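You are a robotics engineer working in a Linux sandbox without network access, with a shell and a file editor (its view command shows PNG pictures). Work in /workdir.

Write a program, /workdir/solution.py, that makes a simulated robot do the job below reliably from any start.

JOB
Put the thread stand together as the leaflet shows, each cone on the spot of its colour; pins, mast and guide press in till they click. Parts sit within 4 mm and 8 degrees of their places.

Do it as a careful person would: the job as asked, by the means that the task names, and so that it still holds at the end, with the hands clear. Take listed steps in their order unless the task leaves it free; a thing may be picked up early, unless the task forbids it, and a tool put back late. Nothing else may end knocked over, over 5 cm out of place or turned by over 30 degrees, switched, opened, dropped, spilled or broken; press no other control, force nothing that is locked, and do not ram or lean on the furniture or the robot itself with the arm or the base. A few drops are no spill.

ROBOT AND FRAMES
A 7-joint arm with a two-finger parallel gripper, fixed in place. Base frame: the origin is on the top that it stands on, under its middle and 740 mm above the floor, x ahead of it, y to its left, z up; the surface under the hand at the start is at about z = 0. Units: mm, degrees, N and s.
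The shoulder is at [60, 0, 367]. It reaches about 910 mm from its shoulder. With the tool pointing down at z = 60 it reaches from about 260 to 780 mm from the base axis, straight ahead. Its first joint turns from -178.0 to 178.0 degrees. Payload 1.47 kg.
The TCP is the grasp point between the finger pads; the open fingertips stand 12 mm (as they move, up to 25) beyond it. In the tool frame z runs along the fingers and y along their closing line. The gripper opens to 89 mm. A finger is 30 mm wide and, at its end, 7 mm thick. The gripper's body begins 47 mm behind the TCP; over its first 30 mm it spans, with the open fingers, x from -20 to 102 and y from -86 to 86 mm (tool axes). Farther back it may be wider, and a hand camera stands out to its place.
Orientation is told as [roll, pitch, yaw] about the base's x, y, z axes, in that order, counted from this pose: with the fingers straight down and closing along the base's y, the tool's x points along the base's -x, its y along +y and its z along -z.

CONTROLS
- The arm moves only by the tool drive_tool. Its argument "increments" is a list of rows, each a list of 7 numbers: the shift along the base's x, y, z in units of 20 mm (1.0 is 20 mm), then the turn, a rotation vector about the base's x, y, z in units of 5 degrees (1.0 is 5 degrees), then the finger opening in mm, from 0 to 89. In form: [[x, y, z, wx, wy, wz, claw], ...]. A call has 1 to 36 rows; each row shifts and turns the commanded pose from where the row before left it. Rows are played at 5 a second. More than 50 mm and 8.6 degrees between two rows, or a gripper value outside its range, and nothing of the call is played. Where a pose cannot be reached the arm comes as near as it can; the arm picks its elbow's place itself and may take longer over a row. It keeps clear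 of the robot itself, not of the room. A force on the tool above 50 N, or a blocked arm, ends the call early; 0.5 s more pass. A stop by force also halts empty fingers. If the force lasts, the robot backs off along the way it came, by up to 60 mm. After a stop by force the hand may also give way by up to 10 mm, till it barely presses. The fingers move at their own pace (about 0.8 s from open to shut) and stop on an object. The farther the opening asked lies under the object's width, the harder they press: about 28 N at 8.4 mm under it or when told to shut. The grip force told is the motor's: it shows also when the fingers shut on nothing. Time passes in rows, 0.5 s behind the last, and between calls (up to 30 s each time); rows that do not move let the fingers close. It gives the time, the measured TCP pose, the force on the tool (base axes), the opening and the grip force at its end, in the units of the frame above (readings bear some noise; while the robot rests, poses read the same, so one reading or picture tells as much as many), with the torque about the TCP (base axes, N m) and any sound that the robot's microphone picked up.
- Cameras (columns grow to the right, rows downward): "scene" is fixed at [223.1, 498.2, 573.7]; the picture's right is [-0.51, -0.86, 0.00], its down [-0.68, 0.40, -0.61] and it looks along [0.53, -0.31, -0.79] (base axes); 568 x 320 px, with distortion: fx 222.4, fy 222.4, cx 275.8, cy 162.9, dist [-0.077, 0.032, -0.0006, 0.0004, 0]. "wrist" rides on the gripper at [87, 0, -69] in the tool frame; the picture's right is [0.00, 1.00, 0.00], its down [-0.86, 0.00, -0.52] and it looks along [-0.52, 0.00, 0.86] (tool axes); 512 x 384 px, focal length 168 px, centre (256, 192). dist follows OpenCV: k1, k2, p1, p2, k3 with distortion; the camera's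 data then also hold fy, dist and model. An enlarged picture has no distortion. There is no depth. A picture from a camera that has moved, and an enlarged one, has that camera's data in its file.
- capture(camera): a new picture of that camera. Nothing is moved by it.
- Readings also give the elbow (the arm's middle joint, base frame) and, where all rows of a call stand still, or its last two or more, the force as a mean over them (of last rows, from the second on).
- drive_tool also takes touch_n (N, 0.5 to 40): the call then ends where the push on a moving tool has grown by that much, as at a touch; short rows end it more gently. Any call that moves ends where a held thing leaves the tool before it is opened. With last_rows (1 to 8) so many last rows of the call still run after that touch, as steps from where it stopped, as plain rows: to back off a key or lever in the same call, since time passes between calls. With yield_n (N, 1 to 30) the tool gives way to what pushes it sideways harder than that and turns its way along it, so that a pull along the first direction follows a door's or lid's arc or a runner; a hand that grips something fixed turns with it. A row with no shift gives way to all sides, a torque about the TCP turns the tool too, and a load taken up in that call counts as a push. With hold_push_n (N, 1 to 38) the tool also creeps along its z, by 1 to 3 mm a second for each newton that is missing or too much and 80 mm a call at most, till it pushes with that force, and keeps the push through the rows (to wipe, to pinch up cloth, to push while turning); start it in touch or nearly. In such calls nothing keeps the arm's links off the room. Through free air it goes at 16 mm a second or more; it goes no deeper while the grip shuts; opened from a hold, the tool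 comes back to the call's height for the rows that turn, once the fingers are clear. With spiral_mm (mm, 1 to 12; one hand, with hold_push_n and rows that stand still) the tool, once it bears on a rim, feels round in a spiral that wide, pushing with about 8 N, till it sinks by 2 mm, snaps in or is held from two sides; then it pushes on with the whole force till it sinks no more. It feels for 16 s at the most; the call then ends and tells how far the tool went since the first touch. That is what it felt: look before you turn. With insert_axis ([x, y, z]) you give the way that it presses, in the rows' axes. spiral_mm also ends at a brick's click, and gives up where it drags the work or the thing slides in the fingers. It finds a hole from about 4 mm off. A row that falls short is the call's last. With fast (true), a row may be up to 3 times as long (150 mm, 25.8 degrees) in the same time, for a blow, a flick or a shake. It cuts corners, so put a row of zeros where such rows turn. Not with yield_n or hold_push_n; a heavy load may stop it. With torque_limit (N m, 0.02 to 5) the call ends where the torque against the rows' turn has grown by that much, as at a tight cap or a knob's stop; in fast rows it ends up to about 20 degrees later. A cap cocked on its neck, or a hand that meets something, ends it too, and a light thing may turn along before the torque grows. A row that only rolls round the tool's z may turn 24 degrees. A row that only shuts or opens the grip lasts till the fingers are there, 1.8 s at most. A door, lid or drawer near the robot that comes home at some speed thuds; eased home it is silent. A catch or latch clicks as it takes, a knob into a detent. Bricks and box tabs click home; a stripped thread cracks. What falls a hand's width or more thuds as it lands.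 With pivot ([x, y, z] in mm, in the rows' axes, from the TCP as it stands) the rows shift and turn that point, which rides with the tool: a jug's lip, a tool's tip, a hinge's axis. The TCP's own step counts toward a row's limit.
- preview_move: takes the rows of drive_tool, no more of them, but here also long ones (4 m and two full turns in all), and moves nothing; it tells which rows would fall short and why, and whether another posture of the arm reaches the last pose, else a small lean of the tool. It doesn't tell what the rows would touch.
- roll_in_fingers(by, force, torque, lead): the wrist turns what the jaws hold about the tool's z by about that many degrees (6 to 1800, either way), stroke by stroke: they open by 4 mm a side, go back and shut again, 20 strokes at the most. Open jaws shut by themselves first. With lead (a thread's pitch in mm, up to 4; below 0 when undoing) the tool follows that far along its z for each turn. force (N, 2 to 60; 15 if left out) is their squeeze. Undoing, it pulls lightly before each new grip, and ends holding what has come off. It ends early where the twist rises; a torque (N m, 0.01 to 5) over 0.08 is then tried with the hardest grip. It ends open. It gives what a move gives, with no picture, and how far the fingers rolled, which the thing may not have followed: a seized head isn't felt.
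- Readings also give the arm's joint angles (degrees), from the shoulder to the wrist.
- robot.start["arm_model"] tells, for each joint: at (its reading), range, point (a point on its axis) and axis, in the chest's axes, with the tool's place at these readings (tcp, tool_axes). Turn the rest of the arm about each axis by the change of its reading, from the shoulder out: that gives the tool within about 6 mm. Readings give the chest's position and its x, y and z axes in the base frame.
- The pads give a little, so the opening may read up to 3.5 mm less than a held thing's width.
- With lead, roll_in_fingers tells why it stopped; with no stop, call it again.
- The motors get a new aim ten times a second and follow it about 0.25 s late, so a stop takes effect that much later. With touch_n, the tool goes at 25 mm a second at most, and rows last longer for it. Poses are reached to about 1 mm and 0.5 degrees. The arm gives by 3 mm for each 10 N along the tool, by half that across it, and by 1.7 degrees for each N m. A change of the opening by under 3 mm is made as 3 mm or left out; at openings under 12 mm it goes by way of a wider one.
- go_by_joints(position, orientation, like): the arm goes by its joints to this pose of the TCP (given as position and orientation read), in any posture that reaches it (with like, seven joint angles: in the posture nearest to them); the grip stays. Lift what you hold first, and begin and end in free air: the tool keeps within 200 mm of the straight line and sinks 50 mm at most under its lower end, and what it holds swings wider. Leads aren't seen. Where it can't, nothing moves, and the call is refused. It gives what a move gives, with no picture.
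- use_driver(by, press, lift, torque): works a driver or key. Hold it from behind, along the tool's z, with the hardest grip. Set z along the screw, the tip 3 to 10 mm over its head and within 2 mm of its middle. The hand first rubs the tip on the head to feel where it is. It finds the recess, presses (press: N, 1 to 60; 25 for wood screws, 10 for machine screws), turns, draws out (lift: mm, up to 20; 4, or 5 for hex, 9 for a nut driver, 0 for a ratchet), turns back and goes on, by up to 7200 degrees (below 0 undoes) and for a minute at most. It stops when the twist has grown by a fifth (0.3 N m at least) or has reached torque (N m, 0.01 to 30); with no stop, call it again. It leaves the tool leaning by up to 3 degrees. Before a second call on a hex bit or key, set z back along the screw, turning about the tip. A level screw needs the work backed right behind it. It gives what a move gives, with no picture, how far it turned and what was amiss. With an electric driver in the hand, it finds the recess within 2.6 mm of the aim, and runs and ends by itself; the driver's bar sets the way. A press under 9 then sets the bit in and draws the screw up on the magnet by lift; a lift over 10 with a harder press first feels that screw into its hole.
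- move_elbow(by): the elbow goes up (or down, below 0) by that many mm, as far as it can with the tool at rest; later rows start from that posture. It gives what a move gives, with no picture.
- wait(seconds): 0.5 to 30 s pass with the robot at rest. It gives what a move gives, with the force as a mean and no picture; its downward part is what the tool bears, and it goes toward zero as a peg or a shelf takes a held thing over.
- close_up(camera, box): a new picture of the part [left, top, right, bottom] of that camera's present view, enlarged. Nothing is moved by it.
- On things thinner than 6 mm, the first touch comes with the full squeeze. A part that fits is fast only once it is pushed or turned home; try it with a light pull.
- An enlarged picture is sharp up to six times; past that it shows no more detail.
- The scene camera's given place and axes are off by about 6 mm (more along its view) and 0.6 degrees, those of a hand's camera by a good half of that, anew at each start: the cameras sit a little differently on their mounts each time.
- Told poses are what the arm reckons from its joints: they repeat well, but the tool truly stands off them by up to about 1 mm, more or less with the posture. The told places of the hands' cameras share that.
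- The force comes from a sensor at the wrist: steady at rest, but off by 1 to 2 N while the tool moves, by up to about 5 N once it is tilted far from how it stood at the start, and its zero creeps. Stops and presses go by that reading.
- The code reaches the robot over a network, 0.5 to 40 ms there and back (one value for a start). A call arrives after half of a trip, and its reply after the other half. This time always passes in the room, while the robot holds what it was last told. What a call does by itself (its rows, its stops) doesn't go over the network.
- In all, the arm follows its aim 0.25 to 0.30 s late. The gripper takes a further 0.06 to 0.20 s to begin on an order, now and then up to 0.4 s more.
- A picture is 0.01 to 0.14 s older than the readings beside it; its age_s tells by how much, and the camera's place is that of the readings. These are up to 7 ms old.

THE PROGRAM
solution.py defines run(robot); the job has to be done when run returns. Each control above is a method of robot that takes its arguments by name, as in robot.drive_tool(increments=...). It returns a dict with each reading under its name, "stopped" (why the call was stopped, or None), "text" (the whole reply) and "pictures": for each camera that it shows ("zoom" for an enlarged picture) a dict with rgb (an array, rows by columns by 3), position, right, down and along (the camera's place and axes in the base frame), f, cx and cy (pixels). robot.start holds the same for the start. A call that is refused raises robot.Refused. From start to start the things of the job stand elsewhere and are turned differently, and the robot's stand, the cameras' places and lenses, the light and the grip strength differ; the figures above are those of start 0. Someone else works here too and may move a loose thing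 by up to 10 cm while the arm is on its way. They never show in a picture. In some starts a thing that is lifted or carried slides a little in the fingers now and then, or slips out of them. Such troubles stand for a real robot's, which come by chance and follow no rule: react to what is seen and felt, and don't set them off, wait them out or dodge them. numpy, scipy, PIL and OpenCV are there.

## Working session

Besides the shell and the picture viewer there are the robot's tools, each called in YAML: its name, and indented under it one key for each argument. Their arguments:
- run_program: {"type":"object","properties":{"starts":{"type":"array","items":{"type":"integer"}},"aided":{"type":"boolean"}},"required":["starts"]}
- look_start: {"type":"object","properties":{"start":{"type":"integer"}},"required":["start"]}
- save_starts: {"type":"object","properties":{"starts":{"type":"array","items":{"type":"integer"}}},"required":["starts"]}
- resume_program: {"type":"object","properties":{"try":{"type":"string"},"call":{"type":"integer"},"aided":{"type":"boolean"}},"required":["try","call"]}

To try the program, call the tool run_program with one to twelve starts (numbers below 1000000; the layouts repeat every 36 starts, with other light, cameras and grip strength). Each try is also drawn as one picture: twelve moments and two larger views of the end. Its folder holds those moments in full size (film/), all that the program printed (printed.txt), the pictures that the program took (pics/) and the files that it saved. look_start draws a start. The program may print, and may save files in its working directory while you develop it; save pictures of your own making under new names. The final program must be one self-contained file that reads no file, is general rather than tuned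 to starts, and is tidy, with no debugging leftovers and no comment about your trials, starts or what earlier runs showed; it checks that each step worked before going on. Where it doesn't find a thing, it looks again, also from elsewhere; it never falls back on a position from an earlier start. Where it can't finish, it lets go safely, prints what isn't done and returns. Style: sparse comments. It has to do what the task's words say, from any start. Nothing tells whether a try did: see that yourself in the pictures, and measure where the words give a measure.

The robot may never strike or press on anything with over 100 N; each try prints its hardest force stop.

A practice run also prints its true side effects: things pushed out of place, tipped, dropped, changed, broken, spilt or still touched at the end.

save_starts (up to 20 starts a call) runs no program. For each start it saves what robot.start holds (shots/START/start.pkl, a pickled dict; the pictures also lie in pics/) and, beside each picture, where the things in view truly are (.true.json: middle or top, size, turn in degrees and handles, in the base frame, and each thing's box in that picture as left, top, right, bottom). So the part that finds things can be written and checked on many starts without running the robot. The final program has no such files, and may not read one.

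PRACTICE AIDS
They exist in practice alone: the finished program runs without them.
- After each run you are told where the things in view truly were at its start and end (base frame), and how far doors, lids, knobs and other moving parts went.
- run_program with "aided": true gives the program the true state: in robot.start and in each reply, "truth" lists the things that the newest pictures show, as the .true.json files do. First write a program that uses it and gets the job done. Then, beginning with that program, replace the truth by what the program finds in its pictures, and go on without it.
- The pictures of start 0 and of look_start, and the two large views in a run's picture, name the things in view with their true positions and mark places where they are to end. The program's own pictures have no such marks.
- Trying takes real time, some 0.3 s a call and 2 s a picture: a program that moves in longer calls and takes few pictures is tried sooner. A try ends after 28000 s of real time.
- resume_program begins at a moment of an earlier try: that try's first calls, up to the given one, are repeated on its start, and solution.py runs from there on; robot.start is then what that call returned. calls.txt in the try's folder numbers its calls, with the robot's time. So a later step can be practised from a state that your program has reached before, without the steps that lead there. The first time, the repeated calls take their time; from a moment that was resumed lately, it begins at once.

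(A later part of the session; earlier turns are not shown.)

```bash
cd /workdir && cat dev/src/1_geom* dev/src/2_arm*
```

```text
"""Assembles the thread stand: pins, mast, cone holders, cones, guide."""
from contextlib import suppress
from functools import lru_cache, partial
from itertools import product

import cv2
import numpy as np
from scipy import ndimage
from scipy.spatial import ConvexHull
from scipy.spatial.transform import Rotation


class Unfinished(Exception):
    """The job cannot be done."""


class Setback(Exception):
    """A step did not work; it may be tried again."""


class NoWay(Setback):
    """A move cannot be made; nothing has moved."""


class Lost(Setback):
    """A thing is not where it was thought to be."""


# ---------------------------------------------------------------- frames

DOWN = np.diag([1.0, -1.0, -1.0, 1.0])


def shift(x=0.0, y=0.0, z=0.0):
    T = np.eye(4)
    T[:3, 3] = x, y, z
    return T


def turn(axis, degrees):
    i, j = {"x": (1, 2), "y": (2, 0), "z": (0, 1)}[axis]
    c, s = np.cos(np.radians(degrees)), np.sin(np.radians(degrees))
    T = np.eye(4)
    T[i, i], T[i, j], T[j, i], T[j, j] = c, -s, s, c
    return T


def nudge(v):
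    """The pose of three shifts (mm) and a rotation vector (degrees)."""
    T = shift(*v[:3])
    T[:3, :3] = cv2.Rodrigues(np.radians(np.asarray(v[3:6], float)))[0]
    return T


def aimed(yaw, lean=0.0, roll=0.0):
    """Fingers down, camera side towards yaw, fingers leaning towards that side."""
    return turn("z", yaw) @ turn("x", roll) @ turn("y", -lean) @ DOWN


def apply(T, points):
    return np.asarray(points) @ np.swapaxes(T[..., :3, :3], -1, -2) + (
        T[..., None, :3, 3] if T.ndim > 2 else T[:3, 3])


def inverse(T):
    return np.linalg.inv(T)


def wrap(degrees):
    return (degrees + 180.0) % 360.0 - 180.0


def bearing(v):
    return np.degrees(np.arctan2(v[..., 1], v[..., 0]))


def step_between(A, B):
    """Shift and rotation vector, in base axes, that take pose A to pose B."""
    spin = Rotation.from_matrix(B[:3, :3] @ A[:3, :3].T).as_rotvec(degrees=True)
    return B[:3, 3] - A[:3, 3], spin


def apart(A, B):
    return np.linalg.norm(A[:3, 3] - B[:3, 3])


def line(A, B, mm=10.0, degrees=4.0):
    move, spin = step_between(A, B)
    n = int(max(1, np.ceil(np.linalg.norm(move) / mm), np.ceil(np.linalg.norm(spin) / degrees)))
    share = np.linspace(0, 1, n + 1)[:, None]
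    path = np.tile(np.eye(4), (n + 1, 1, 1))
    path[:, :3, :3] = Rotation.from_rotvec(share * spin, degrees=True).as_matrix() @ A[:3, :3]
    path[:, :3, 3] = A[:3, 3] + share * move
    return path


# ---------------------------------------------------------------- shapes

class Piece:
    """A convex piece; its tone tells how it stands out in a picture."""

    def __init__(self, corners, tone=None, solid=True):
        hull = ConvexHull(np.asarray(corners, float))
        self.corners = hull.points[hull.vertices]
        self.planes = np.unique(hull.equations.round(3), axis=0)
        self.faces = hull.points[hull.simplices]
        self.tone, self.solid = tone, solid


def ring(radius, z, x=0.0, n=36):
    a = np.linspace(0, 2 * np.pi, n, endpoint=False)
    return np.c_[x + radius * np.cos(a), radius * np.sin(a), np.full(n, z)]


def lathe(profile, x=0.0, n=36):
    return np.vstack([ring(r, z, x, n) for r, z in profile])


def box(xs, ys, zs):
    return np.array([(x, y, z) for x in xs for y in ys for z in zs], float)


def slab(half_x, half_y, *zs):
    return box((-half_x, half_x), (-half_y, half_y), zs)


def rounded(xs, half_y, radius, z):
    middles = box((xs[0] + radius, xs[1] - radius), (radius - half_y, half_y - radius), (0,))
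    return np.vstack([ring(radius, z, n=12) + m for m in middles])


def mark(radius, z, tone, x=0.0):
    return Piece(lathe([(radius, z), (radius, z + 0.05)], x, 48), tone, solid=False)


def skin(pieces, spacing):
    """Points spread over the surfaces of the pieces."""
    points = [p.corners for p in pieces if p.solid]
    for a, b, c in np.concatenate([p.faces for p in pieces if p.solid]):
        n = int(max(np.linalg.norm(b - a), np.linalg.norm(c - a), np.linalg.norm(c - b)) * 2 / spacing) + 1
        i, j = np.nonzero(np.add.outer(np.arange(n + 1), np.arange(n + 1)) <= n)
        points.append(a + np.outer(i, b - a) / n + np.outer(j, c - a) / n)
    points = np.vstack(points)
    return points[np.unique(np.floor(points / spacing), axis=0, return_index=True)[1]]


BASE_TOP = 21.2
BOARD_TOP = 22.0
SPOT_X = {"red": 64.0, "blue": -64.0}
PEG = 12.5
HEIGHT = {"pin": 95.0, "mast": 203.0, "holder": 45.0, "red": 100.0, "blue": 100.0, "guide": 22.0}


def cone_shape(colour):
    return [Piece(lathe([(24, 0), (24, 5)], n=24), "any"),
            Piece(lathe([(24, 5), (27.6, 7.6), (19.7, 90), (11.7, 92.8)]), colour),
            Piece(lathe([(11.7, 92.8), (10.7, 100)]), "any"),
            mark(7.8, 100, "hole")]


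def mast_shape():
    pieces = [Piece(np.vstack([slab(4.5, 6.5, 0), slab(6, 8, 1.5, 13)]), "mirror"),
              Piece(slab(8.2, 10.2, 13, 19.5), "dark"),
              Piece(np.vstack([slab(6, 8, 19.5, 201.9), slab(4.9, 6.9, 203)])),
              Piece(slab(4.9, 6.9, 203, 203.05), "pale", solid=False)]
    for side in (-1, 1):
        pieces += [Piece(box((6 * side, 6.05 * side), (-8, 8), (19.5, 201.9)), "mirror", solid=False),
                   Piece(box((-6, 6), (8 * side, 8.05 * side), (19.5, 201.9)), "mirror", solid=False)]
    return pieces


def guide_shape():
    pieces = [Piece(slab(10.95, 12.9, 0.1, 21.3), "dark")]
    for side in (-1, 1):
        rod = lathe([(1.65, 11 * side), (1.65, 56 * side)], n=8)
        pieces += [Piece(apply(shift(z=17.4) @ turn("y", 90), rod), "any"),
                   Piece(lathe([(7.4, 15.9), (8.55, 17.4), (7.4, 18.9)], 64.1 * side, 8), "any")]
    return pieces


def base_shape():
    def oval(*zs):
        return np.vstack([ring(52, z, x, 48) for z in zs for x in SPOT_X.values()])
    pieces = [Piece(oval(0, BASE_TOP - 0.8)), Piece(oval(BASE_TOP - 0.8, BASE_TOP - 0.7), "pale", solid=False)]
    for colour, x in SPOT_X.items():
        pieces += [mark(35.9, BASE_TOP, colour, x), mark(8.1, BASE_TOP - 0.05, "pale", x)]
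    return pieces


LEAFLET_FACE = np.array([(x, y, z) for x in (-210, 210) for y, z in ((0, 4.6), (146.5, 256))], float)

SHAPES = {
    "base": base_shape(),
    "pin": [Piece(lathe([(3.5, 0), (4.9, 1.5), (4.9, 13)], n=24), "mirror"),
            Piece(lathe([(7.5, 13), (7.5, 14.8)], n=24)),
            mark(7.3, 15, "any"), mark(7.3, 12.8, "any"), mark(3.4, -0.1, "any"),
            Piece(lathe([(5, 15), (5, 93), (3.1, 95)], n=24), "mirror"),
            mark(3.1, 95, "pale")],
    "mast": mast_shape(),
    "holder": [Piece(lathe([(29, 0), (29, 4)]), "dark"),
               Piece(lathe([(19.1, 4), (14, 43)]), "dark"),
               Piece(lathe([(14, 43), (11.5, 45)])),
               mark(5.4, 45, "hole")],
    "red": cone_shape("red"),
    "blue": cone_shape("blue"),
    "guide": guide_shape(),
    "board": [Piece(slab(85, 40, 0, BOARD_TOP), "mirror")],
    "leaflet": [Piece(np.vstack([LEAFLET_FACE, LEAFLET_FACE + (0, 2, 0)]), "pale"),
                Piece(box((-210, 210), (0, 193), (0, 4))), Piece(box((-210, 210), (148, 193), (240, 265)))],
    "wall": [Piece(box((-1500, 1500), (190, 400), (0, 1500)))],
    "stand": [Piece(box((-140, 142), (-132, 215), (72, 101))),
              Piece(lathe([(128, 0), (128, 72)], n=16)),
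              Piece(lathe([(64, 101), (52, 260), (62, 420)], 60, 16)),
              Piece(lathe([(30, 101), (30, 1200)], n=12) + (-95, 160, 0))],
}


def fingertip(opening):
    """How far the fingertips stand beyond the TCP."""
    return np.sqrt(58.0 ** 2 - (opening / 2 - 7.5) ** 2) - 33.0


@lru_cache(None)
def hand_shape(opening):
    pieces = [Piece(np.vstack([rounded((-21, 30), 44, 8, -46), rounded((-23, 31), 51, 10, -56),
                               rounded((-28, 34), 51, 14, -95), rounded((-37, 37), 45, 24, -150)])),
              Piece(box((-55, -25), (-16, 16), (-118, -81))),
              Piece(lathe([(38, -150), (38, -190)], n=16)),
              Piece(box((-10, 10), (-53, 53), (-179, -157))),
              Piece(np.vstack([box((33,), (-5, 5), (-130, -114)), box((84,), (-5, 5), (-98, -84))])),
              Piece(apply(shift(93, 0, -81) @ turn("y", -31), slab(13, 13, -13, 12)))]
    gap, tip = opening / 2, fingertip(opening)
    knuckle = np.interp(opening, (0, 10, 45, 89), (53, 57, 72, 87))
    back = np.interp(opening, (0, 10, 45, 89), (-42, -44, -52, -70))
    for side in (-1, 1):
        parts = [box((-16, 16), (gap, gap + 7), (tip - 40, tip)),
                 box((-9, 9), (gap + 7, gap + 13), (tip - 42, tip - 10)),
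                 np.vstack([box((-15, 15), (gap + 5, gap + 19), (tip - 52, tip - 40)),
                            box((-15, 15), (13, 27), (-62,))]),
                 np.vstack([box((-11, 11), (gap + 17,), (tip - 42,)), box((-7, 7), (knuckle,), (back - 4, back + 5)),
                            box((-7, 7), (40,), (back - 22,))])]
        pieces += [Piece(p * (1, side, 1)) for p in parts]
    return pieces


@lru_cache(None)
def hand_skin(opening):
    return skin(hand_shape(opening), 8.0)


@lru_cache(None)
def hand_corners(opening):
    points = hand_skin(opening)
    return points[ConvexHull(points).vertices]


@lru_cache(None)
def part_skin(kind):
    return skin(SHAPES[kind], 7.0)


class Thing:
    """Its pose is None while it is lost. A part that sits in a carrier has its seat there."""

    def __init__(self, kind, pose=None, riders=()):
        self.kind, self.pose, self.was = kind, pose, None
        self.carrier = self.seat = None
        self.fast, self.hints, self.missed_at = False, [], []
        self.pieces = SHAPES[kind] + [Piece(apply(rider.seat, piece.corners), piece.tone, piece.solid)
                                      for rider in riders for piece in rider.pieces]

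    @property
    def middle(self):
        return apply(self.pose, (0, 0, HEIGHT.get(self.kind, 2 * BASE_TOP) / 2))

    @property
    def upright(self):
        return self.pose[2, 2] > 0.94


def resting(kind, pose, level=0.0):
    """The pose, moved up or down till the thing touches the level."""
    return shift(z=level - apply(pose, part_skin(kind))[:, 2].min()) @ pose


def halo(thing):
    """The room that a loose thing may take up if it has been moved unseen."""
    around = Thing(thing.kind, shift(*thing.middle[:2]))
    around.pieces = [Piece(lathe([(125, 0), (125, 2 * thing.middle[2])], n=12))]
    return around


def clearance(points, things, radius=0.0, far=None):
    """For each row of points, the least room to the things and the table; with far, to the things alone."""
    flat = points.reshape(-1, 3).astype(np.float32)
    room = np.minimum(60 + radius, flat[:, 2] + 12) if far is None else np.full(len(flat), far, np.float32)
    reach = (far or 40) + radius
    x, y, z = np.ascontiguousarray(flat.T)
    for thing in things:
        for piece in thing.pieces:
            if not piece.solid:
                continue
            corners = apply(thing.pose, piece.corners)
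            low, high = corners.min(0) - reach, corners.max(0) + reach
            near = np.flatnonzero((z < high[2]) & (x > low[0]) & (x < high[0]) & (y > low[1]) & (y < high[1]))
            planes = (piece.planes @ inverse(thing.pose)).astype(np.float32)
            for part in np.array_split(near, len(near) // 20000 + 1):
                room[part] = np.minimum(room[part], (planes[:, :3] @ flat[part].T + planes[:, 3:]).max(0))
    return room.reshape(points.shape[:-1]).min(-1) - radius


# ---------------------------------------------------------------- arm

class Arm:
    """The arm's joints, for postures with the elbow up."""

    def __init__(self, start):
        model, chest = start["arm_model"], np.array(start["chest position"], float)
        self.at = np.array(model["at"], float)
        self.range = np.array(model["range"], float)
        self.points = np.array(model["point"], float) + chest
        self.axes = np.array(model["axis"], float)
        self.axes /= np.linalg.norm(self.axes, axis=1)[:, None]
        self.tool = shift(*(np.array(model["tcp"]) + chest))
        self.tool[:3, :3] = Rotation.from_matrix(np.transpose(model["tool_axes"])).as_matrix()
        self.hub = self.points[0] * (1, 1, 0)

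    def chain(self, joints):
        R, t = np.tile(np.eye(3), (len(joints), 1, 1)), np.zeros((len(joints), 3))
        points, axes = [], []
        for point, axis, angle in zip(self.points, self.axes, np.radians(joints - self.at).T):
            points.append(R @ point + t)
            axes.append(R @ axis)
            K = np.cross(np.eye(3), axis)
            R = R @ (np.eye(3) + np.sin(angle)[:, None, None] * K + (1 - np.cos(angle))[:, None, None] * (K @ K))
            t = points[-1] - R @ point
        return np.stack(points, 1), np.stack(axes, 1), R @ self.tool[:3, :3], R @ self.tool[:3, 3] + t

    def solve(self, poses):
        """Joint angles for the poses, and how many degrees they keep from trouble."""
        joints = np.tile([0.0, 0, 0, 115, 0, 65, 0], (len(poses), 1))
        joints[:, 0] = bearing(poses[:, :3, 3] - 150 * poses[:, :3, 2] - self.hub)
        joints[:, 6] = wrap(joints[:, 0] - bearing(poses[:, :3, 1]) - 90)
        free = [0, 1, 3, 4, 5, 6]
        for damping in np.geomspace(2000, 5, 22):
            points, axes, R, tcp = self.chain(joints)
            error = np.c_[poses[:, :3, 3] - tcp, 150 * np.cross(R, poses[:, :3, :3], axis=1).sum(2)]
            J = np.concatenate([np.cross(axes, tcp[:, None] - points), 300 * axes], 2)[:, free]
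            step = np.linalg.solve(J @ J.swapaxes(1, 2) + damping * np.eye(6), J @ error[..., None])[..., 0]
            joints[:, free] += np.degrees(step * np.minimum(1, 0.35 / (abs(step).max(1) + 1e-9))[:, None])
        joints[:, 6] = wrap(joints[:, 6])
        spare = np.minimum(joints - self.range[:, 0], self.range[:, 1] - joints).min(1)
        spare = np.minimum.reduce([spare, joints[:, 3] - 3, joints[:, 5] - 5, 120 - abs(joints[:, 4])])
        return joints, np.where(np.linalg.norm(error, axis=1) < 1.0, spare, -99.0)

    def links(self, poses, joints):
        """Middles of balls of 50 mm radius that fill the wrist and the forearm."""
        points = self.chain(joints)[0]
        elbow, wrist = points[:, 3], points[:, 4]
        flange = poses[:, :3, 3] - 245 * poses[:, :3, 2]
        return np.stack([flange, (flange + wrist) / 2] +
                        [wrist + s * (elbow - wrist) for s in (0, 0.15, 0.3, 0.45, 0.6)], 1)

    def polar(self, pose):
        """Bearing, radius, height, yaw against the bearing, lean and roll of a tool pose."""
        p = pose[:3, 3] - self.hub
        yaw, roll, lean = Rotation.from_matrix((pose @ DOWN)[:3, :3]).as_euler("ZXY", degrees=True)
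        return np.array([bearing(p), np.hypot(p[0], p[1]), p[2], wrap(yaw - bearing(p)), -lean, roll])

    def pose(self, polar):
        around, radius, height, yaw, lean, roll = polar
        return shift(*self.hub) @ turn("z", around) @ shift(radius, 0, height) @ aimed(yaw, lean, roll)

    def sweep(self, a, b):
        """Tool poses from one set of polar values to another."""
        change = abs(b - a)
        length = np.linalg.norm([np.radians(change[0]) * max(a[1], b[1]), change[1], change[2]])
        n = int(max(1, length / 12, (abs(b[0] + b[3] - a[0] - a[3]) + change[4] + change[5]) / 3.5)) + 1
        return np.array([self.pose(a + (b - a) * s) for s in np.linspace(0, 1, n + 1)])


class Hand:
    """Sends moves to the robot and keeps its newest readings."""

    def __init__(self, robot):
        self.robot, self.reply = robot, robot.start
        self.opening = 89.0
        self.held = self.hold = self.grasp = None
        self.clicked = False

    @property
    def pose(self):
        T = shift(*self.reply["position"])
        T[:3, :3] = Rotation.from_euler("xyz", self.reply["orientation"], degrees=True).as_matrix()
        return T @ turn("y", 180)

    @property
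    def force(self):
        return np.array(self.reply["ft_force"], float)

    @property
    def width(self):
        return float(self.reply["width"])

    def take(self, reply):
        self.reply = reply
        heard = [row for row in reply["text"].splitlines() if row.startswith("heard")]
        self.clicked |= any("snap" in row or "click" in row for row in heard)
        if self.held is not None:
            self.held.pose = self.pose @ self.hold
            if self.width < 2 or "left the tool" in (reply["stopped"] or ""):
                part, self.held = self.held, None
                raise Lost(part)
        return reply

    def rows(self, path, mm, degrees):
        rows, last = [], self.pose
        for i, pose in enumerate(path):
            if i + 1 < len(path):
                move, spin = step_between(last, path[i + 1])
                if np.linalg.norm(move) <= mm and np.linalg.norm(spin) <= degrees:
                    continue
            move, spin = step_between(last, pose)
            n = int(max(np.linalg.norm(move) / (mm + 5), np.linalg.norm(spin) / (degrees + 0.4))) + 1
            rows += [[*(move / 20 / n), *(spin / 5 / n), self.opening]] * n
            last = pose
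        return rows

    def drive(self, rows, **options):
        """Plays the rows; False if a touch or a force ended them."""
        for i in range(0, len(rows), 36):
            reply = self.take(self.robot.drive_tool(increments=rows[i:i + 36], **options))
            if reply["stopped"]:
                return False
        return True

    def follow(self, path):
        if max(np.linalg.norm(step_between(self.pose, pose)) for pose in path) < 1.5:
            return
        if not self.drive(self.rows(path, 36, 8)) or apart(self.pose, path[-1]) > 8:
            raise Setback("the arm did not get through")

    def feel(self, goal, touch=4.0, mm=4.0):
        """Goes straight to the goal; False if it touched something first."""
        return self.drive(self.rows(line(self.pose, goal, mm / 2, 1), mm, 3), touch_n=touch)

    def step(self, move, spin=(0, 0, 0), **options):
        n = int(max(np.linalg.norm(move) / 15, np.linalg.norm(spin) / 5)) + 1
        return self.drive([[*np.divide(move, 20 * n), *np.divide(spin, 5 * n), self.opening]] * n, **options)

    def settle(self, goal, point=(0, 0, 0)):
        """Takes out what is left between the goal and the pose, as it shows at a point of the tool."""
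        for _ in range(3):
            move, spin = step_between(self.pose, goal)
            miss = apply(goal, point) - apply(self.pose, point)
            if np.linalg.norm(spin) > 0.6:
                self.step(move, spin)
            elif np.linalg.norm(miss[:2]) > 0.45 or abs(miss[2]) > 1:
                self.step(miss)

    def grip(self, opening):
        if abs(opening - self.opening) > 0.5:
            self.opening = float(opening)
            self.drive([[0.0] * 6 + [self.opening]] * 2)

    def rest(self):
        self.take(self.robot.wait(seconds=0.5))

    def possible(self, path):
        for size in (1, 1.5, 2.5, 4):
            rows = self.rows(path, 60 * size, 15 * size)
            if len(rows) <= 36:
                break
        try:
            return "would fall short" not in self.robot.preview_move(increments=rows)["text"]
        except self.robot.Refused:
            return True

    def change_posture(self, pose, joints):
        angles = Rotation.from_matrix((pose @ turn("y", 180))[:3, :3]).as_euler("xyz", degrees=True)
        try:
            self.take(self.robot.go_by_joints(position=pose[:3, 3].tolist(), orientation=angles.tolist(),
                                              like=joints.tolist()))
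        except self.robot.Refused:
            return False
        return not self.reply["stopped"]
```

```bash
cd /workdir && cat dev/src/3_plan*
```

```text
# ---------------------------------------------------------------- planning

RODS = ("pin", "mast")
TAPERED = ("holder", "red", "blue")
ROUND = ("pin", *TAPERED)
# Per part: the height on its axis that is gripped from above, and how far beyond the TCP that lies.
TOP_GRIP = {"pin": (57, 6), "mast": (165, 6), "holder": (23, 17), "red": (68, 14), "blue": (68, 14), "guide": (12, 16)}
# From the side: heights, best first, and how far the fingertips' leading corner passes the axis.
SIDE_GRIP = {"pin": ((60, 75, 45, 85, 32), (4.2,)), "mast": ((105, 130, 80, 155, 180, 55), (8, 5.2)),
             "holder": ((27, 34), (15, 10)), "red": ((52, 70, 35), (18, 12)), "blue": ((52, 70, 35), (18, 12))}
# Openings to come with and to let go with, and the widths that tell of a good grip.
OPEN = {"pin": 30, "mast": 36, "holder": 60, "red": 72, "blue": 72, "guide": 52}
LOOSE = {"pin": 24, "mast": 30, "holder": 46, "red": 58, "blue": 58, "guide": 42}
WIDTH = {"pin": (6, 16), "mast": (8, 22), "holder": (22, 40), "red": (33, 56), "blue": (33, 56), "guide": (18, 29)}
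# How far a part is lowered onto its seat.
STROKE = {"pin": PEG, "mast": PEG, "holder": 83.0, "red": 78.0, "blue": 78.0, "guide": 16.5}
# Tilts at which a part may be let go on the table, with their costs.
LAYINGS = {"pin": {92: 0}, "mast": {90: 0}, "holder": {0: 0, 20: 2, 35: 5, 111: 25},
           "red": {0: 0, 8: 3, 95.5: 25}, "blue": {0: 0, 8: 3, 95.5: 25}, "guide": {0: 0, 15: 3, 90: 25, 105: 28}}
STANDOFF = 65.0
LIFT = 20.0


def tilted(kind, degrees):
    """The part on the table at the origin, tilted the way that it falls over."""
    pose = turn("x" if kind == "guide" else "y", degrees) @ shift(z=-HEIGHT[kind] / 2)
    return resting(kind, pose)


def opening_for(part):
    """A lying rod is come at with the fingers nearly shut."""
    return OPEN[part.kind] - (10 if part.kind in RODS and not part.upright else 0)


class Grasp:
    """The tool's pose in the part's frame as it holds and as it comes, and where along its z it touches."""

    def __init__(self, height, spin, lean, reach, cost, roll=0, firm=True):
        self.hold = shift(z=height) @ aimed(spin, lean) @ shift(z=-reach)
        self.come = self.hold @ shift(z=reach - abs(roll) / 4) @ turn("x", roll) @ shift(z=-reach)
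        self.height, self.spin, self.lean, self.reach, self.cost, self.firm = height, spin, lean, reach, cost, firm


@lru_cache(None)
def grasps(kind):
    """Ways to hold a part; the firm ones are good enough for putting it on its seat."""
    found = []
    spins = range(0, 360, 10 if kind in ROUND else 90 if kind == "mast" else 180)
    height, reach = TOP_GRIP[kind]
    for lean, spin, roll in product(range(-40, 41, 10), spins, (0, -7, 7, -13, 13) if kind == "guide" else (0,)):
        lift = max(0, 16 * abs(np.sin(np.radians(lean))) - 2) if kind in ("guide", "holder") else 0
        cost = (abs(lean) + 2 * abs(roll)) * (0.15 if kind in TAPERED else 0.3)
        found.append(Grasp(height + lift, spin, lean, reach, cost, roll))
    if kind == "guide":
        return found + [Grasp(17.4, spin, lean, fingertip(22) + 3.5, 8 + abs(abs(lean) - 90) / 40, firm=False)
                        for spin in (90, 270) for lean in range(-180, 180, 10) if abs(lean) > 40]
    heights, depths = SIDE_GRIP[kind]
    for (i, height), (j, depth), lean, spin in product(enumerate(heights), enumerate(depths), range(-130, 131, 10), spins):
        if abs(lean) >= 40:
            cos, sin = abs(np.cos(np.radians(lean))), abs(np.sin(np.radians(lean)))
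            reach = fingertip(WIDTH[kind][1]) - (depth - 15 * cos) / sin
            found.append(Grasp(height, spin, lean, reach, 8 + 0.8 * i + j + 8 * cos * (kind in RODS), firm=kind in RODS))
    return found


class Planner:
    def __init__(self, arm, things):
        self.arm, self.things = arm, things
        self.table = None

    def others(self, *skipped):
        return [t for t in self.things if t.pose is not None and t not in skipped]

    def room(self, poses, opening, things, joints=None):
        room = np.concatenate([clearance(apply(some, hand_skin(int(opening))), things)
                               for some in np.array_split(poses, len(poses) // 150 + 1)])
        if joints is not None:
            room = np.minimum(room, clearance(self.arm.links(poses, joints), things, 50.0) + 5)
        return room

    def price(self, poses, opening, things, *offsets):
        """How ill each tool pose suits, with the poses on its way in; inf where it won't do."""
        cost = np.where((poses[:, 2, 2] < 0.1) & (abs(poses[:, 2, 1]) < 0.4), 0, np.inf)
        for stage in (poses, *offsets):
            good = np.flatnonzero(np.isfinite(cost))
            cost[good[apply(stage[good], hand_corners(int(opening)))[..., 2].min(1) < 0.6]] = np.inf
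            good = np.flatnonzero(np.isfinite(cost))
            if not len(good):
                break
            joints, spare = self.arm.solve(stage[good])
            room = np.zeros(len(good))
            if (spare >= 3).any():
                room[spare >= 3] = self.room(stage[good][spare >= 3], opening, things, joints[spare >= 3])
            strain = 0.5 * np.maximum(0, 12.5 - room) + 0.02 * np.maximum(0, 40 - room) + \
                0.15 * np.maximum(0, 18 - spare) + abs(joints[:, 6]) / 400
            cost[good] = np.where(room > 3, np.maximum(cost[good], strain), np.inf)
        return cost

    def passable(self, path, opening, things, margin, load=None):
        joints, spare = self.arm.solve(path)
        if spare.min() < 1 or abs(np.diff(joints, axis=0)).max() > 35:
            return False
        if load is not None and clearance(load, things).min() < margin:
            return False
        return self.room(path, opening, things, joints).min() >= margin

    def route(self, start, goal, opening, part=None, hold=None):
        """Three legs from start to goal: up, across as low as is safe, and down; None if there is no way."""
        arm, things = self.arm, self.others(part)
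        wide = things + [halo(t) for t in things if t.kind in HEIGHT and t.carrier is None]
        carried = None if part is None else apply(hold, part_skin(part.kind))

        def passable(path, margin, among=things, sag=0.0):
            load = None if part is None else apply(path, carried) - (0, 0, sag)
            return self.passable(path, opening, among, margin, load)

        def way_up(end, height, margin):
            for inward, share in [(0, 0), (25, 0), (60, 0), (40, 1), (110, 0), (90, 1), (170, 0), (170, 1)]:
                out = np.sign(450 - end[1]) * inward * np.eye(6)[1]
                top = end + out
                top[2] = height
                leg = np.concatenate([arm.sweep(end, end + share * out), arm.sweep(end + share * out, top)])
                if passable(leg, margin):
                    return top, leg

        a, b = arm.polar(start), arm.polar(goal)
        ends = self.room(np.array([start, goal]), opening, things)
        if part is not None:
            ends = np.minimum(ends, clearance(apply(np.array([start, goal]), carried), things))
        if apart(start, goal) < 70 and passable(arm.sweep(a, b), min(10, ends.min() - 2)):
            return start[None], arm.sweep(a, b), goal[None]
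        for height in np.arange(max(a[2], b[2]), 520, 30):
            up, down = (way_up(end, height, min(room - 1.5, 4)) for end, room in zip((a, b), ends))
            if up is None or down is None:
                continue
            via = (up[0] + down[0]) / 2
            for radius, lean in product((via[1], np.clip(via[1], 340, 520), 420), {via[4], np.clip(via[4], -20, 20)}):
                via[1], via[4] = radius, lean
                across = np.concatenate([arm.sweep(up[0], via), arm.sweep(via, down[0])])
                if passable(across, 18, wide, 20):
                    return up[1], across, down[1][::-1]
        return None

    def seatings(self, part, hold, seat):
        """Tool poses that put the part, held like this, on its seat: poses, costs, and how far above them to come."""
        stroke = STROKE[part.kind]
        poses = np.array([seat @ turn("z", spin) @ hold for spin in np.arange(0, 360, 7.5 if part.kind in ROUND else 180)])
        below = [t for t in self.others(part) if t.carrier is not None and part.kind != "holder"
                 and np.linalg.norm(t.pose[:2, 3] - seat[:2, 3]) < 10]
        stages = [shift(z=up) @ poses for up in (stroke / 2, stroke + 20)] + [poses @ shift(z=-30)]
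        return poses, self.price(poses, LOOSE[part.kind], self.others(part, *below), *stages), stroke + 40

    def handiness(self, part, spots):
        """How roomy and easy to reach each spot is, and how sure to be on the table."""
        outside = (np.c_[spots[:, :2], np.ones(len(spots))] @ self.table.T).max(1) + HEIGHT[part.kind] / 3
        awkward = abs(np.linalg.norm(spots - self.arm.hub, axis=1) - 460) / 4
        return clearance(spots[:, None], self.others(part), 0, 150) - awkward - 5 * np.maximum(outside, 0)

    def free_spots(self, part):
        spots = box(np.arange(-100, 800, 30), np.arange(-700, 700, 30), (20,))
        merit, chosen = self.handiness(part, spots), []
        while len(chosen) < 4:
            chosen.append(shift(*spots[merit.argmax(), :2]))
            merit[np.linalg.norm(spots - spots[merit.argmax()], axis=1) < 70] -= 1000
        return chosen

    def layings(self, part, hold, spots):
        """As seatings, for setting the part down on the table."""
        if part.kind != "guide":
            hold = turn("z", -90 - bearing(hold[:3, 1])) @ hold
        places = [(spot @ turn("z", yaw) @ tilted(part.kind, side * tilt), cost + i / 2)
                  for tilt, cost in LAYINGS[part.kind].items() for side in ((1, -1) if tilt else (1,))
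                  for i, spot in enumerate(spots) for yaw in range(0, 360, 30)]
        poses, costs = map(np.array, zip(*places))
        room = clearance(apply(poses, part_skin(part.kind)), self.others(part))
        # A part that lies with its top towards the robot is hard to raise.
        outward = poses[:, :3, 3] - self.arm.hub
        costs = costs + 12 * np.maximum(0, -(poses[:, :3, 2] * outward).sum(1) / np.linalg.norm(outward, axis=1) + 0.4)
        poses = shift(z=1) @ poses @ hold
        costs = costs + self.price(poses, LOOSE[part.kind], self.others(part), poses @ shift(z=-STANDOFF))
        return poses, np.where(room > 10, costs, np.inf), 50

    def stagings(self, part, hold, seat):
        """As layings, best those from where a rod can be taken straight to its seat."""
        poses, costs, above = self.layings(part, hold, self.free_spots(part))
        if part.kind in RODS and seat is not None:
            planner = Planner(self.arm, self.others(part))
            for i in np.argsort(costs)[:np.isfinite(costs).sum()][:24]:
                laid = Thing(part.kind, poses[i] @ inverse(hold))
                if (costs < 0).sum() < 3 and planner.transfers(laid, partial(planner.seatings, laid, seat=seat), True):
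                    costs[i] -= 100
        return poses, costs, above

    def pickings(self, part, ways, things):
        """The tool's poses for these grasps, and their costs."""
        picks = part.pose @ np.array([way.come for way in ways])
        costs = self.price(picks, opening_for(part), things, picks @ shift(z=-STANDOFF / 2),
                           picks @ shift(z=-STANDOFF), shift(z=LIFT) @ picks)
        return picks, costs + [way.cost for way in ways] + (0 if part.upright else 15) * abs(picks[:, 2, 1])

    def shoves(self, part):
        """Ways to push a part out of a tight place with the shut fingertips, best first: first and last poses."""
        things, points, options = self.others(part), apply(part.pose, part_skin(part.kind)), []
        least = min(clearance(points[None], things)[0], 4) - 2.5
        leans = (0, -20, 20, -40, 40)
        hands = np.array([shift(y=aside) @ turn("y", -lean) @ turn("x", roll) @ aimed(yaw) @ shift(z=-fingertip(0))
                          for aside, lean, roll, yaw in product((0, -9, 9), leans, leans, range(0, 360, 90))])
        tips = apply(hands, hand_corners(0))
        hands[:, 2, 3] -= tips[..., 2].min(1)
        hands[:, 0, 3] -= tips[..., 0].max(1, where=tips[..., 2] < 15, initial=0)
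        for way, length in product(bearing(part.pose[:3, 2]) + np.arange(0, 360, 22.5), (50, 100)):
            frame = shift(*part.middle[:2]) @ turn("z", way)
            moves = np.array([shift(*share * length * frame[:3, 0]) for share in np.linspace(0, 1, 6)])
            if clearance(apply(moves, points), things).min() < least:
                continue
            local = apply(inverse(frame), points)
            lane = local[abs(local[:, 1]) < 15]
            rear = lane[lane[:, 0] < lane[:, 0].min() + 6]
            firsts = frame @ shift(rear[:, 0].min() - 7, 0, rear[:, 2].min() + 2) @ hands
            costs = self.price(firsts, 0, things + [part], firsts @ shift(z=-40)) + 10 * (1 + firsts[:, 2, 2])
            good = np.isfinite(costs)
            path = [move @ firsts[good] for move in moves[1:]]
            costs[good] += self.price(path[-1] @ shift(z=-40), 0, things, *path)
            if np.isfinite(costs.min()):
                moved, first = Thing(part.kind, moves[-1] @ part.pose), firsts[costs.argmin()]
                after = min(self.pickings(moved, grasps(part.kind), things)[1].min(), 40)
                after -= self.handiness(part, moved.middle[None])[0] / 3
                options.append((costs.min() / 2 + after + length / 25, first, moves[-1] @ first))
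        return [option[1:] for option in sorted(options, key=lambda option: option[0])]

    def transfers(self, part, placings, firm):
        """Ways to take the part and put it somewhere, best first: the grasp and the tool's pose above that place."""
        ways = [way for way in grasps(part.kind) if way.firm or not firm]
        picks, costs = self.pickings(part, ways, self.others(part))
        options, known = [], {}
        for i in np.argsort(costs)[:np.isfinite(costs).sum()]:
            if len(options) >= 12 and costs[i] > sorted(o[0] for o in options)[11]:
                break
            way = ways[i]
            key = (way.height, way.lean, way.reach, part.kind in ROUND or way.spin)
            if key not in known:
                known[key] = placings(way.hold)
            puts, prices, above = known[key]
            for j in np.argsort(prices)[:min(3, np.isfinite(prices).sum())]:
                travel = abs(self.arm.polar(picks[i])[3] - self.arm.polar(puts[j])[3])
                options.append((costs[i] + prices[j] + travel / 400, way, shift(z=above) @ puts[j]))
        return [option[1:] for option in sorted(options, key=lambda option: option[0])]
```

```bash
cd /workdir && cat dev/src/4_eye* dev/src/5_find*
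```

```text
# ---------------------------------------------------------------- pictures

CAMERA = shift(87, 0, -69) @ turn("y", -31.15) @ turn("z", 90)
LENS = 1.005
FULL_CONTRAST = {"red": 0.3, "blue": 0.4, "dark": 0.35, "hole": 0.3, "pale": 0.35, "any": 0.3, "mirror": 0.2}
WEIGHT = {"mirror": 0.35}


def tone_of(rgb, tone):
    """How much the colours look like the tone, on a logarithmic scale."""
    r, g, b = np.moveaxis(np.log(rgb + 8), -1, 0)
    if tone == "red":
        return r - g
    if tone == "blue":
        return b - r
    if tone == "dark":
        return 0.5 * np.minimum(b - r, 0.1) - (r + g + b) / 3
    if tone == "hole":
        return -(r + g + b) / 3
    least = np.minimum(np.minimum(r, g), b)
    return least - 0.7 * (np.maximum(np.maximum(r, g), b) - least)


def lookup(image, pixels):
    flat = (pixels.reshape(-1, pixels.shape[-2], 2) - 0.5).astype(np.float32)
    values = cv2.remap(image, flat, None, cv2.INTER_LINEAR, borderMode=cv2.BORDER_REPLICATE)
    return values.reshape(pixels.shape[:-1] + image.shape[2:])


def blocks(piece, pose, eye, rays, margin, reach=1.0):
    """Which of the rays from the eye meet the piece, grown by the margin, within their reach."""
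    planes = piece.planes @ inverse(pose)
    slope = rays @ planes[:, :3].T
    slope[abs(slope) < 1e-9] = 1e-9
    at = -(planes[:, :3] @ eye + planes[:, 3] - margin) / slope
    enter = np.where(slope < 0, at, 0).max(1)
    return enter < np.where(slope > 0, at, np.inf).min(1).clip(max=reach)


class View:
    """A picture of the wrist camera, and the hand as it was in it."""

    def __init__(self, picture, tool, opening, mount):
        self.told = shift(*picture["position"])
        axes = np.c_[picture["right"], picture["down"], picture["along"]]
        self.told[:3, :3] = Rotation.from_matrix(axes).as_matrix()
        self.f, self.centre = LENS * picture["f"], np.array([picture["cx"], picture["cy"]], float)
        self.image = cv2.GaussianBlur(np.asarray(picture["rgb"], np.uint16) * 256, (0, 0), 0.7)
        self.size = np.array(self.image.shape[1::-1])
        self.tool, self.opening, self.mount = tool, int(opening), mount
        self.mask = self.before = None
        self.things = []

    @property
    def camera(self):
        return self.told @ self.mount

    def colours(self, pixels=None):
        return (self.image if pixels is None else lookup(self.image, pixels)).astype(np.float32) / 256

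    def project(self, points, camera=None):
        p = apply(inverse(self.camera if camera is None else camera), points)
        return self.centre + self.f * p[..., :2] / np.maximum(p[..., 2:], 1.0)

    def scale(self, point):
        """Pixels per millimetre at the point."""
        return self.f / max(apply(inverse(self.camera), point)[2], 20.0)

    def within(self, pixels, border=3):
        return ((pixels > border) & (pixels < self.size - border)).all(-1)

    def paint(self, image, corners, value):
        corners = corners[apply(inverse(self.camera), corners)[:, 2] > 10]
        if len(corners) > 2:
            pixels = np.clip(self.project(corners) - 0.5, -30000, 30000).round().astype(np.int32)
            cv2.fillConvexPoly(image, cv2.convexHull(pixels), value)

    def novelty(self):
        """How much each pixel differs from the earlier picture from this place, but for where parts stood then."""
        grid = np.dstack(np.meshgrid(*map(np.arange, self.size))) + 0.5
        rays = np.dstack([(grid - self.centre) / self.f, np.ones(grid.shape[:2])]) @ self.camera[:3, :3].T
        ground = self.camera[:3, 3] + rays * self.camera[2, 3] / np.maximum(-rays[..., 2:], 0.05)
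        old, new = np.log(self.before.colours(self.before.project(ground)) + 8), np.log(self.colours() + 8)
        old += np.median(new - old, axis=(0, 1))
        near = np.ones((3, 3), np.uint8)
        change = np.maximum(new - cv2.dilate(old, near), cv2.erode(old, near) - new).max(2)
        change[self.before.hand_mask() > 0] = 0
        for thing in self.before.things:
            if thing.kind in HEIGHT:
                self.paint(change, apply(thing.pose, part_skin(thing.kind)), 0)
        return np.clip(5 * change - 0.3, 0, 1)

    def hand_mask(self):
        if self.mask is None:
            mask = np.zeros(self.size[::-1], np.uint8)
            pieces = hand_shape(self.opening)
            for piece in pieces[:1] + pieces[6:]:
                self.paint(mask, apply(self.tool, piece.corners), 1)
            grow = self.f * (0.05 if np.allclose(self.mount, np.eye(4)) else 0.017)
            self.mask = (cv2.distanceTransform(1 - mask, cv2.DIST_L2, 3) < grow).astype(np.uint8)
        return self.mask

    def outline(self, thing, pose, others=()):
        """Visible points on the outlines of the thing's pieces: tone, points, outward normals, half width."""
        eye, found = self.camera[:3, 3], []
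        for piece in thing.pieces:
            if piece.tone is None:
                continue
            pixels = self.project(apply(pose, piece.corners))
            hull = cv2.convexHull(pixels.astype(np.float32), returnPoints=False)[:, 0]
            sides = pixels[np.roll(hull, -1)] - pixels[hull]
            lengths = np.linalg.norm(sides, axis=1) + 1e-9
            ends = np.cumsum(lengths)
            n = int(np.clip(ends[-1] / 3, 12, 90))
            along = (np.arange(n) + 0.5) * ends[-1] / n
            k = np.searchsorted(ends, along)
            share = (1 - (ends[k] - along) / lengths[k])[:, None]
            points = piece.corners[hull[k]] * (1 - share) + piece.corners[np.roll(hull, -1)[k]] * share
            normals = sides[k, ::-1] * (1, -1) / lengths[k, None]
            world = apply(pose, points)
            at = self.project(world)
            keep = self.within(at) & (lookup(self.hand_mask(), at) == 0)
            if not keep.any():
                continue
            beside = np.c_[(at + 1.5 * normals - self.centre) / self.f, np.ones(n)] @ self.camera[:3, :3].T
            for other in thing.pieces:
                if other is not piece and other.solid:
                    keep &= ~blocks(other, pose, eye, world - eye, -0.25)
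                    if other.tone in (piece.tone, None) and piece.solid:
                        keep &= ~blocks(other, pose, eye, beside, 0.0, np.inf)
            for other in others:
                for block in other.pieces:
                    if block.solid:
                        keep &= ~blocks(block, other.pose, eye, world - eye, 1.5 if other.kind in HEIGHT else -2.0)
            if keep.any():
                half = cv2.contourArea(pixels[hull].astype(np.float32)) / ends[-1]
                lying = piece.tone in ("mirror", "pale") and pose[2, 2] < 0.7
                found.append(("any" if lying else piece.tone, points[keep], normals[keep], half))
        return found

    def shows(self, thing, others):
        """Whether enough of the thing would be in sight to tell if it is there."""
        points = [apply(thing.pose, outline[1]) for outline in self.outline(thing, thing.pose, others)]
        return sum(map(len, points)) >= 35 and self.scale(thing.middle) > 0.33 and self.within(self.project(thing.middle))

    def contrast(self, tone, inside, outside):
        a, b = self.colours(inside), self.colours(outside)
        if tone in ("mirror", "any"):
            change = np.linalg.norm(np.log((a + 8) / (b + 8)), axis=-1) / 1.7 - 0.03
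        else:
            change = tone_of(a, tone) - tone_of(b, tone)
        return np.clip(change / FULL_CONTRAST[tone], 0, 1)

    def edges(self, tone, pixels, normals, reach):
        """How far along each normal the nearest fitting edge lies, and how clear it is."""
        steps = np.arange(-np.ceil(reach), np.ceil(reach) + 0.1, 0.5)
        at = pixels[:, None] + steps[:, None] * normals[:, None]
        n = normals[:, None]
        slope = np.linalg.norm(self.colours(at + 0.7 * n) - self.colours(at - 0.7 * n), axis=-1)
        clear = self.contrast(tone, at - 1.8 * n, at + 1.8 * n)
        peak = (slope[:, 1:-1] >= slope[:, :-2]) & (slope[:, 1:-1] >= slope[:, 2:])
        merit = (np.sqrt(slope) * clear * np.exp(-(steps / reach) ** 2))[:, 1:-1] * peak
        rows, k = np.arange(len(pixels)), merit.argmax(1) + 1
        a, b, c = slope[rows, k - 1], slope[rows, k], slope[rows, k + 1]
        return steps[k] + 0.25 * np.clip((c - a) / np.maximum(2 * b - a - c, 1e-6), -1, 1), clear[rows, k] * peak[rows, k - 1]


def pose_slopes(pose_of, values):
    """The pose at the values, and at a small step in each of them."""
    return np.array([pose_of(values)] + [pose_of(values + step) for step in 0.01 * np.eye(len(values))])


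def match(thing, views, spread, frame=None, others=(), whole=False):
    """Fits the thing's outlines to the views. Returns its pose and the share of the outline that was seen.

    spread tells how far it may be off: three shifts and three turns in the frame.
    With whole, a few clear edges don't make up for outlines that are missing.
    """
    frame = shift(*thing.middle) if frame is None else frame
    free = np.flatnonzero(spread)
    start = inverse(frame) @ thing.pose

    def pose_of(values):
        change = np.zeros(6)
        change[free] = values * np.asarray(spread)[free]
        return frame @ nudge(change) @ start

    values = np.zeros(len(free))
    random = np.random.default_rng(0)
    for width, count in ((1.0, 1500), (0.3, 600), (0.1, 300)):
        tries = np.vstack([np.zeros(len(free)), random.normal(size=(count, len(free))) * width])
        poses = pose_slopes(pose_of, values)
        scores, total = np.zeros(len(tries)), 1e-9
        for view in views:
            probe = max(1.5, 0.3 * width * max(spread[:3]) * view.scale(thing.middle))
            for tone, points, normals, half in view.outline(thing, poses[0], others):
                points, normals = points[::2], normals[::2]
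                at = view.project(apply(poses, points))
                moved = at[0] + np.tensordot(tries, (at[1:] - at[0]) * 100, 1)
                weight = WEIGHT.get(tone, 1)
                scores += weight * view.contrast(tone, moved - min(probe, half) * normals, moved + probe * normals).sum(1)
                total += weight * len(points)
        values = values + tries[np.argmax(scores / total - 0.01 * ((values + tries) ** 2).sum(1))]
    for reach in (1.6, 1.0, 0.6, 0.6):
        poses = pose_slopes(pose_of, values)
        terms = [term for view in views for term in edge_terms(view, thing, poses, [view.camera] * len(poses), reach, others)]
        if not terms:
            return thing.pose, 0.0
        slopes, misses, weights, tones = map(np.concatenate, zip(*terms))
        change, misses = robust_step(slopes, misses, weights, values)
        values = values + change
    hits = weights * (abs(misses) < 1.5)
    sure = tones != "mirror"
    seen = hits[sure].sum() / max(sure.sum(), 20)
    if whole:
        shares = [hits[tones == tone].mean() / WEIGHT.get(tone, 1) for tone in set(tones) - {"any", "hole"}]
        seen = min(seen, np.mean(shares or 1))
    return pose_of(values), seen


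def edge_terms(view, thing, poses, cameras, reach, others=()):
    """For each outline: slopes and misses (in units of the expected error), weights and tones."""
    scale = view.scale(apply(poses[0], (0, 0, HEIGHT.get(thing.kind, 0) / 2)))
    error = 0.45 + 0.12 * scale
    for tone, points, normals, _ in view.outline(thing, poses[0], others):
        at = np.array([view.project(apply(pose, points), camera) for pose, camera in zip(poses, cameras)])
        misses, clear = view.edges(tone, at[0], normals, 1.5 + reach * (1 + scale))
        slopes = ((at[1:] - at[0]) * normals).sum(-1).T * 100
        weights = np.clip(2 * clear - 0.3, 0, 1) * WEIGHT.get(tone, 1)
        yield slopes / error, misses / error, weights, np.full(len(points), tone)


def robust_step(slopes, misses, weights, values):
    """Least squares that shrugs off stray edges and keeps the values near zero."""
    change = np.zeros(len(values))
    for soft in (6, 4, 2.5, 1.5, 1.2, 1.2):
        w = 0.1 * weights / (1 + ((misses - slopes @ change) / soft) ** 2) ** 2
        change = np.linalg.solve(slopes.T @ (slopes * w[:, None]) + np.eye(len(values)), slopes.T @ (w * misses) - values)
    return change, misses - slopes @ change


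def calibrate(base, views, mount):
    """Finds how the camera sits on the hand, from views of the base from several sides."""
    spread = np.array([3, 3, 5, 0.4, 0.4, 0.4, 10, 10, 0.15, 0, 0, 5])
    start, values = base.pose, np.zeros(12)

    def base_of(v):
        return start @ nudge(v[6:] * spread[6:])

    def mount_of(v):
        return nudge(v[:6] * spread[:6])

    for reach in (8, 5, 3, 1.5, 1.0, 0.6):
        mount[:] = mount_of(values)
        poses, mounts = pose_slopes(base_of, values), pose_slopes(mount_of, values)
        terms = [term for view in views for term in edge_terms(view, base, poses, view.told @ mounts, reach)]
        slopes, misses, weights, _ = map(np.concatenate, zip(*terms))
        change, misses = robust_step(slopes / max(1, reach / 2), misses / max(1, reach / 2), weights, values)
        values = values + change
    mount[:], base.pose = mount_of(values), base_of(values)
    return (weights * (abs(misses) < 1.5)).mean()


# ---------------------------------------------------------------- finding

CELL = 3.0


def axis_points(*heights):
    return box((0,), (0,), heights)


def leaflet_points(xs, ups):
    return np.array([(x, 0.51 * up, max(up, 0)) for x in xs for up in ups])


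# Per kind: a tone, how wide its patches are at most (0: any width; -1: it is absent), and points in them.
SIGNS = {
    "leaflet": [("pale", 0, leaflet_points(range(-200, 201, 50), (9,))),
                ("pale", -1, leaflet_points(range(-200, 201, 50), (-24,))),
                ("pale", 0, leaflet_points((-200, 200), (24, 48))),
                ("pale", -1, leaflet_points((-222, 222), (24, 48)))],
    "base": [*[(colour, 90, ring(22, BASE_TOP, x, 6)) for colour, x in SPOT_X.items()],
             ("pale", 130, box((0,), (-40, -22, 22, 40), (BASE_TOP,)))],
    "board": [("pale", 22, box((-60,), (0,), (24, 104, 104))), ("pale", 22, box((0,), (0,), (24, 104, 104))),
              ("pale", 45, box((60,), (0,), (212,)))],
    "holder": [("dark", 75, axis_points(12, 24, 36)), ("dark", 75, ring(22, 2, n=8))],
    "guide": [("dark", 45, box((-5, 5), (-6, 6), (12,))),
              ("pale", 14, box((-57, -44, -31, -20, 20, 31, 44, 57), (0,), (17.4,)))],
    "pin": [("new", 22, axis_points(*range(4, 95, 11)))],
    "mast": [("new", 36, axis_points(*range(26, 203, 19))), ("dark", 24, axis_points(16))],
    **{colour: [(colour, 75, axis_points(12, 30, 48, 66, 84)), (colour, 75, ring(16, 12, n=4))] for colour in SPOT_X},
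}
# The tilts at which a part may have come to rest: on the table, and on the base or the board.
TILTS = {"pin": ((92, 78, 60, 40, 20, 0), (92, 45, 20, 0)),
         "mast": ((90, 83, 97, 70, 110, 50, 130, 30, 150, 12, 168), (90, 0, 20)),
         "holder": ((0, 111, 180, 25), (0, 111)), "guide": ((0, 90, 180), (0, 90)),
         **{colour: ((0, 95.5, 80, 110, 22), (0, 95.5)) for colour in SPOT_X}}


def rests(kind, fallen):
    if not fallen or kind not in TILTS:
        return [np.eye(4)]
    return [shift(z=level) @ tilted(kind, tilt) for level, tilts in zip((0, BASE_TOP), TILTS[kind]) for tilt in tilts]


class Chart:
    """What the views show at each place of a level field, at any height."""

    def __init__(self, views, known, middle=(330, 0), reach=(660, 860)):
        self.views, self.known = views, known
        self.corner = np.subtract(middle[:2], reach)
        self.size = tuple(int(2 * r / CELL) for r in reach)
        self.pictures, self.layers = {}, {}

    def standing_out(self, view, tone, width):
        """How clearly, from 0 to 1, each pixel belongs to a patch of the tone."""
        if tone == "new":
            pale = self.standing_out(view, "pale", width)
            return pale if view.before is None else 0.15 * pale + view.novelty() * (0.5 + 0.35 * pale)
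        level = tone_of(view.colours(), tone)
        if width <= 0:
            usual = np.median(tone_of(np.array([other.image[::16, ::16] / 256 for other in self.views]), tone))
            level = np.clip(2 * (level - usual) - 0.7, 0, 1)
            return level if width == 0 else 1 - level
        size = int(width * view.f / view.camera[2, 3]) | 1
        smooth = cv2.GaussianBlur(level, (0, 0), max(0.5, size / 40))
        ground = cv2.morphologyEx(smooth, cv2.MORPH_OPEN, np.ones((size, size), np.uint8), borderType=cv2.BORDER_REFLECT)
        return np.clip((smooth - ground) / FULL_CONTRAST[tone] / 2 - 0.15, 0, 1)

    def picture(self, view, tone, width, raised):
        """The patches and the free pixels: those that neither the hand nor a known thing fills."""
        key = (view, tone, width, raised)
        if key not in self.pictures:
            free = 1 - view.hand_mask()
            for thing in self.known:
                for piece in thing.pieces:
                    if not raised or thing.kind not in ("base", "board") or piece.tone == tone:
                        view.paint(free, apply(thing.pose, piece.corners), 0)
            free = cv2.erode(free, np.ones((5, 5), np.uint8))
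            self.pictures[key] = (255 * np.dstack([self.standing_out(view, tone, width) * free, free])).astype(np.uint8)
        return self.pictures[key]

    def layer(self, tone, width, height):
        if (tone, width, height) not in self.layers:
            sums = np.zeros((*self.size[::-1], 2), np.float32)
            plane = np.array([[CELL, 0, self.corner[0]], [0, CELL, self.corner[1]], [0, 0, height], [0, 0, 1]])
            for view in self.views:
                lens = np.array([[view.f, 0, view.centre[0] - 0.5], [0, view.f, view.centre[1] - 0.5], [0, 0, 1]])
                sums += cv2.warpPerspective(self.picture(view, tone, width, height > BASE_TOP),
                                            lens @ inverse(view.camera)[:3] @ plane, self.size,
                                            flags=cv2.INTER_LINEAR | cv2.WARP_INVERSE_MAP)
            self.layers[tone, width, height] = sums[..., 0] / (sums[..., 1] + 180)
        return self.layers[tone, width, height]

    def scores(self, signs, pose):
        """How well the signs show, for the pose shifted to each place."""
        total = 0
        for tone, width, points in signs:
            some = 0
            for x, y, z in apply(pose, points):
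                some = some + np.roll(self.layer(tone, width, 4 * round(z / 4)), (-round(y / CELL), -round(x / CELL)), (0, 1))
            total = total + np.sqrt(some / len(points))
        return (total / len(signs)) ** 2

    def peaks(self, signs, rest, count):
        """The best few poses, with their scores, for a thing that rests like this."""
        points = apply(rest, np.vstack([sign[2] for sign in signs]))
        rest = shift(*-points[:, :2].mean(0)) @ rest
        span = np.ptp(points[:, :2], axis=0).max()
        yaws = np.linspace(0, 360, int(span / 2) + 1, endpoint=False)
        best, best_yaw = np.zeros((2, *self.size[::-1]), np.float32)
        for yaw in yaws:
            scores = self.scores(signs, turn("z", yaw) @ rest)
            best_yaw[scores > best] = yaw
            best = np.maximum(best, scores)
        best = cv2.GaussianBlur(best, (0, 0), 1.0)
        found = []
        for _ in range(count):
            j, i = np.unravel_index(best.argmax(), best.shape)
            found.append((best[j, i], shift(*self.corner + CELL * np.array([i, j])) @ turn("z", best_yaw[j, i]) @ rest))
            cv2.circle(best, (int(i), int(j)), int(max(40, span / 3) / CELL), 0, -1)
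        return found


def views_of(thing, views, count=6):
    """The views that show the thing largest."""
    showing = [view for view in views if view.within(view.project(thing.middle), -10)]
    return sorted(showing, key=lambda view: -view.scale(thing.middle))[:count]


def twins(kind, pose):
    """The pose, and the one that looks much like it."""
    if kind == "pin":
        return [pose, pose @ shift(z=HEIGHT[kind]) @ turn("y", 180)]
    return [pose, pose @ turn("z", 90)] if kind == "mast" else [pose]


def candidates(thing, chart, ways, riders=(), hints=(), guesses=()):
    """Poses that the thing may have, each with the share of its outline that shows, best first.

    Hints are seats that it may be standing in; guesses are poses from other views.
    """
    kind = thing.kind
    peaks = sorted((peak for way in ways for peak in chart.peaks(SIGNS[kind], way, 4)), key=lambda peak: -peak[0])
    starts, middles = [(peaks[0][0], pose) for pose in guesses], []
    for score, pose in peaks:
        middle = Thing(kind, pose).middle
        crowd = sum(np.linalg.norm(middle - other) < 45 for other in middles)
        if score > max(0.15, 0.5 * peaks[0][0]) and crowd < 3 and len(middles) < 9:
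            starts.append((score, pose))
            middles.append(middle)
    starts = [(0.6, pose, True) for pose in hints] + [(score, twin, False) for score, pose in starts for twin in twins(kind, pose)]
    found = []
    for score, pose, hinted in starts:
        guess, spin = Thing(kind, pose, riders), 0 if kind in ROUND else 3
        if hinted:
            frame, spread = pose, (1.5, 1.5, 4, 5, 5, spin)
        elif pose[2, 2] > 0.999 and kind not in RODS:
            frame, spread = shift(*guess.middle), (8, 8, 0, 0, 0, spin)
        else:
            frame, spread = pose @ shift(z=HEIGHT[kind] / 2), (3, 3, 6, 4, 4, spin)
        pose, seen = match(guess, views_of(guess, chart.views), spread, frame, chart.known, whole=kind in RODS)
        doubt = sum(apart(pose, place) < 15 for place in thing.missed_at)
        found.append((seen * score ** 0.5 - 0.2 * doubt, seen, pose))
    return [one[1:] for one in sorted(found, key=lambda one: -one[0])]
```

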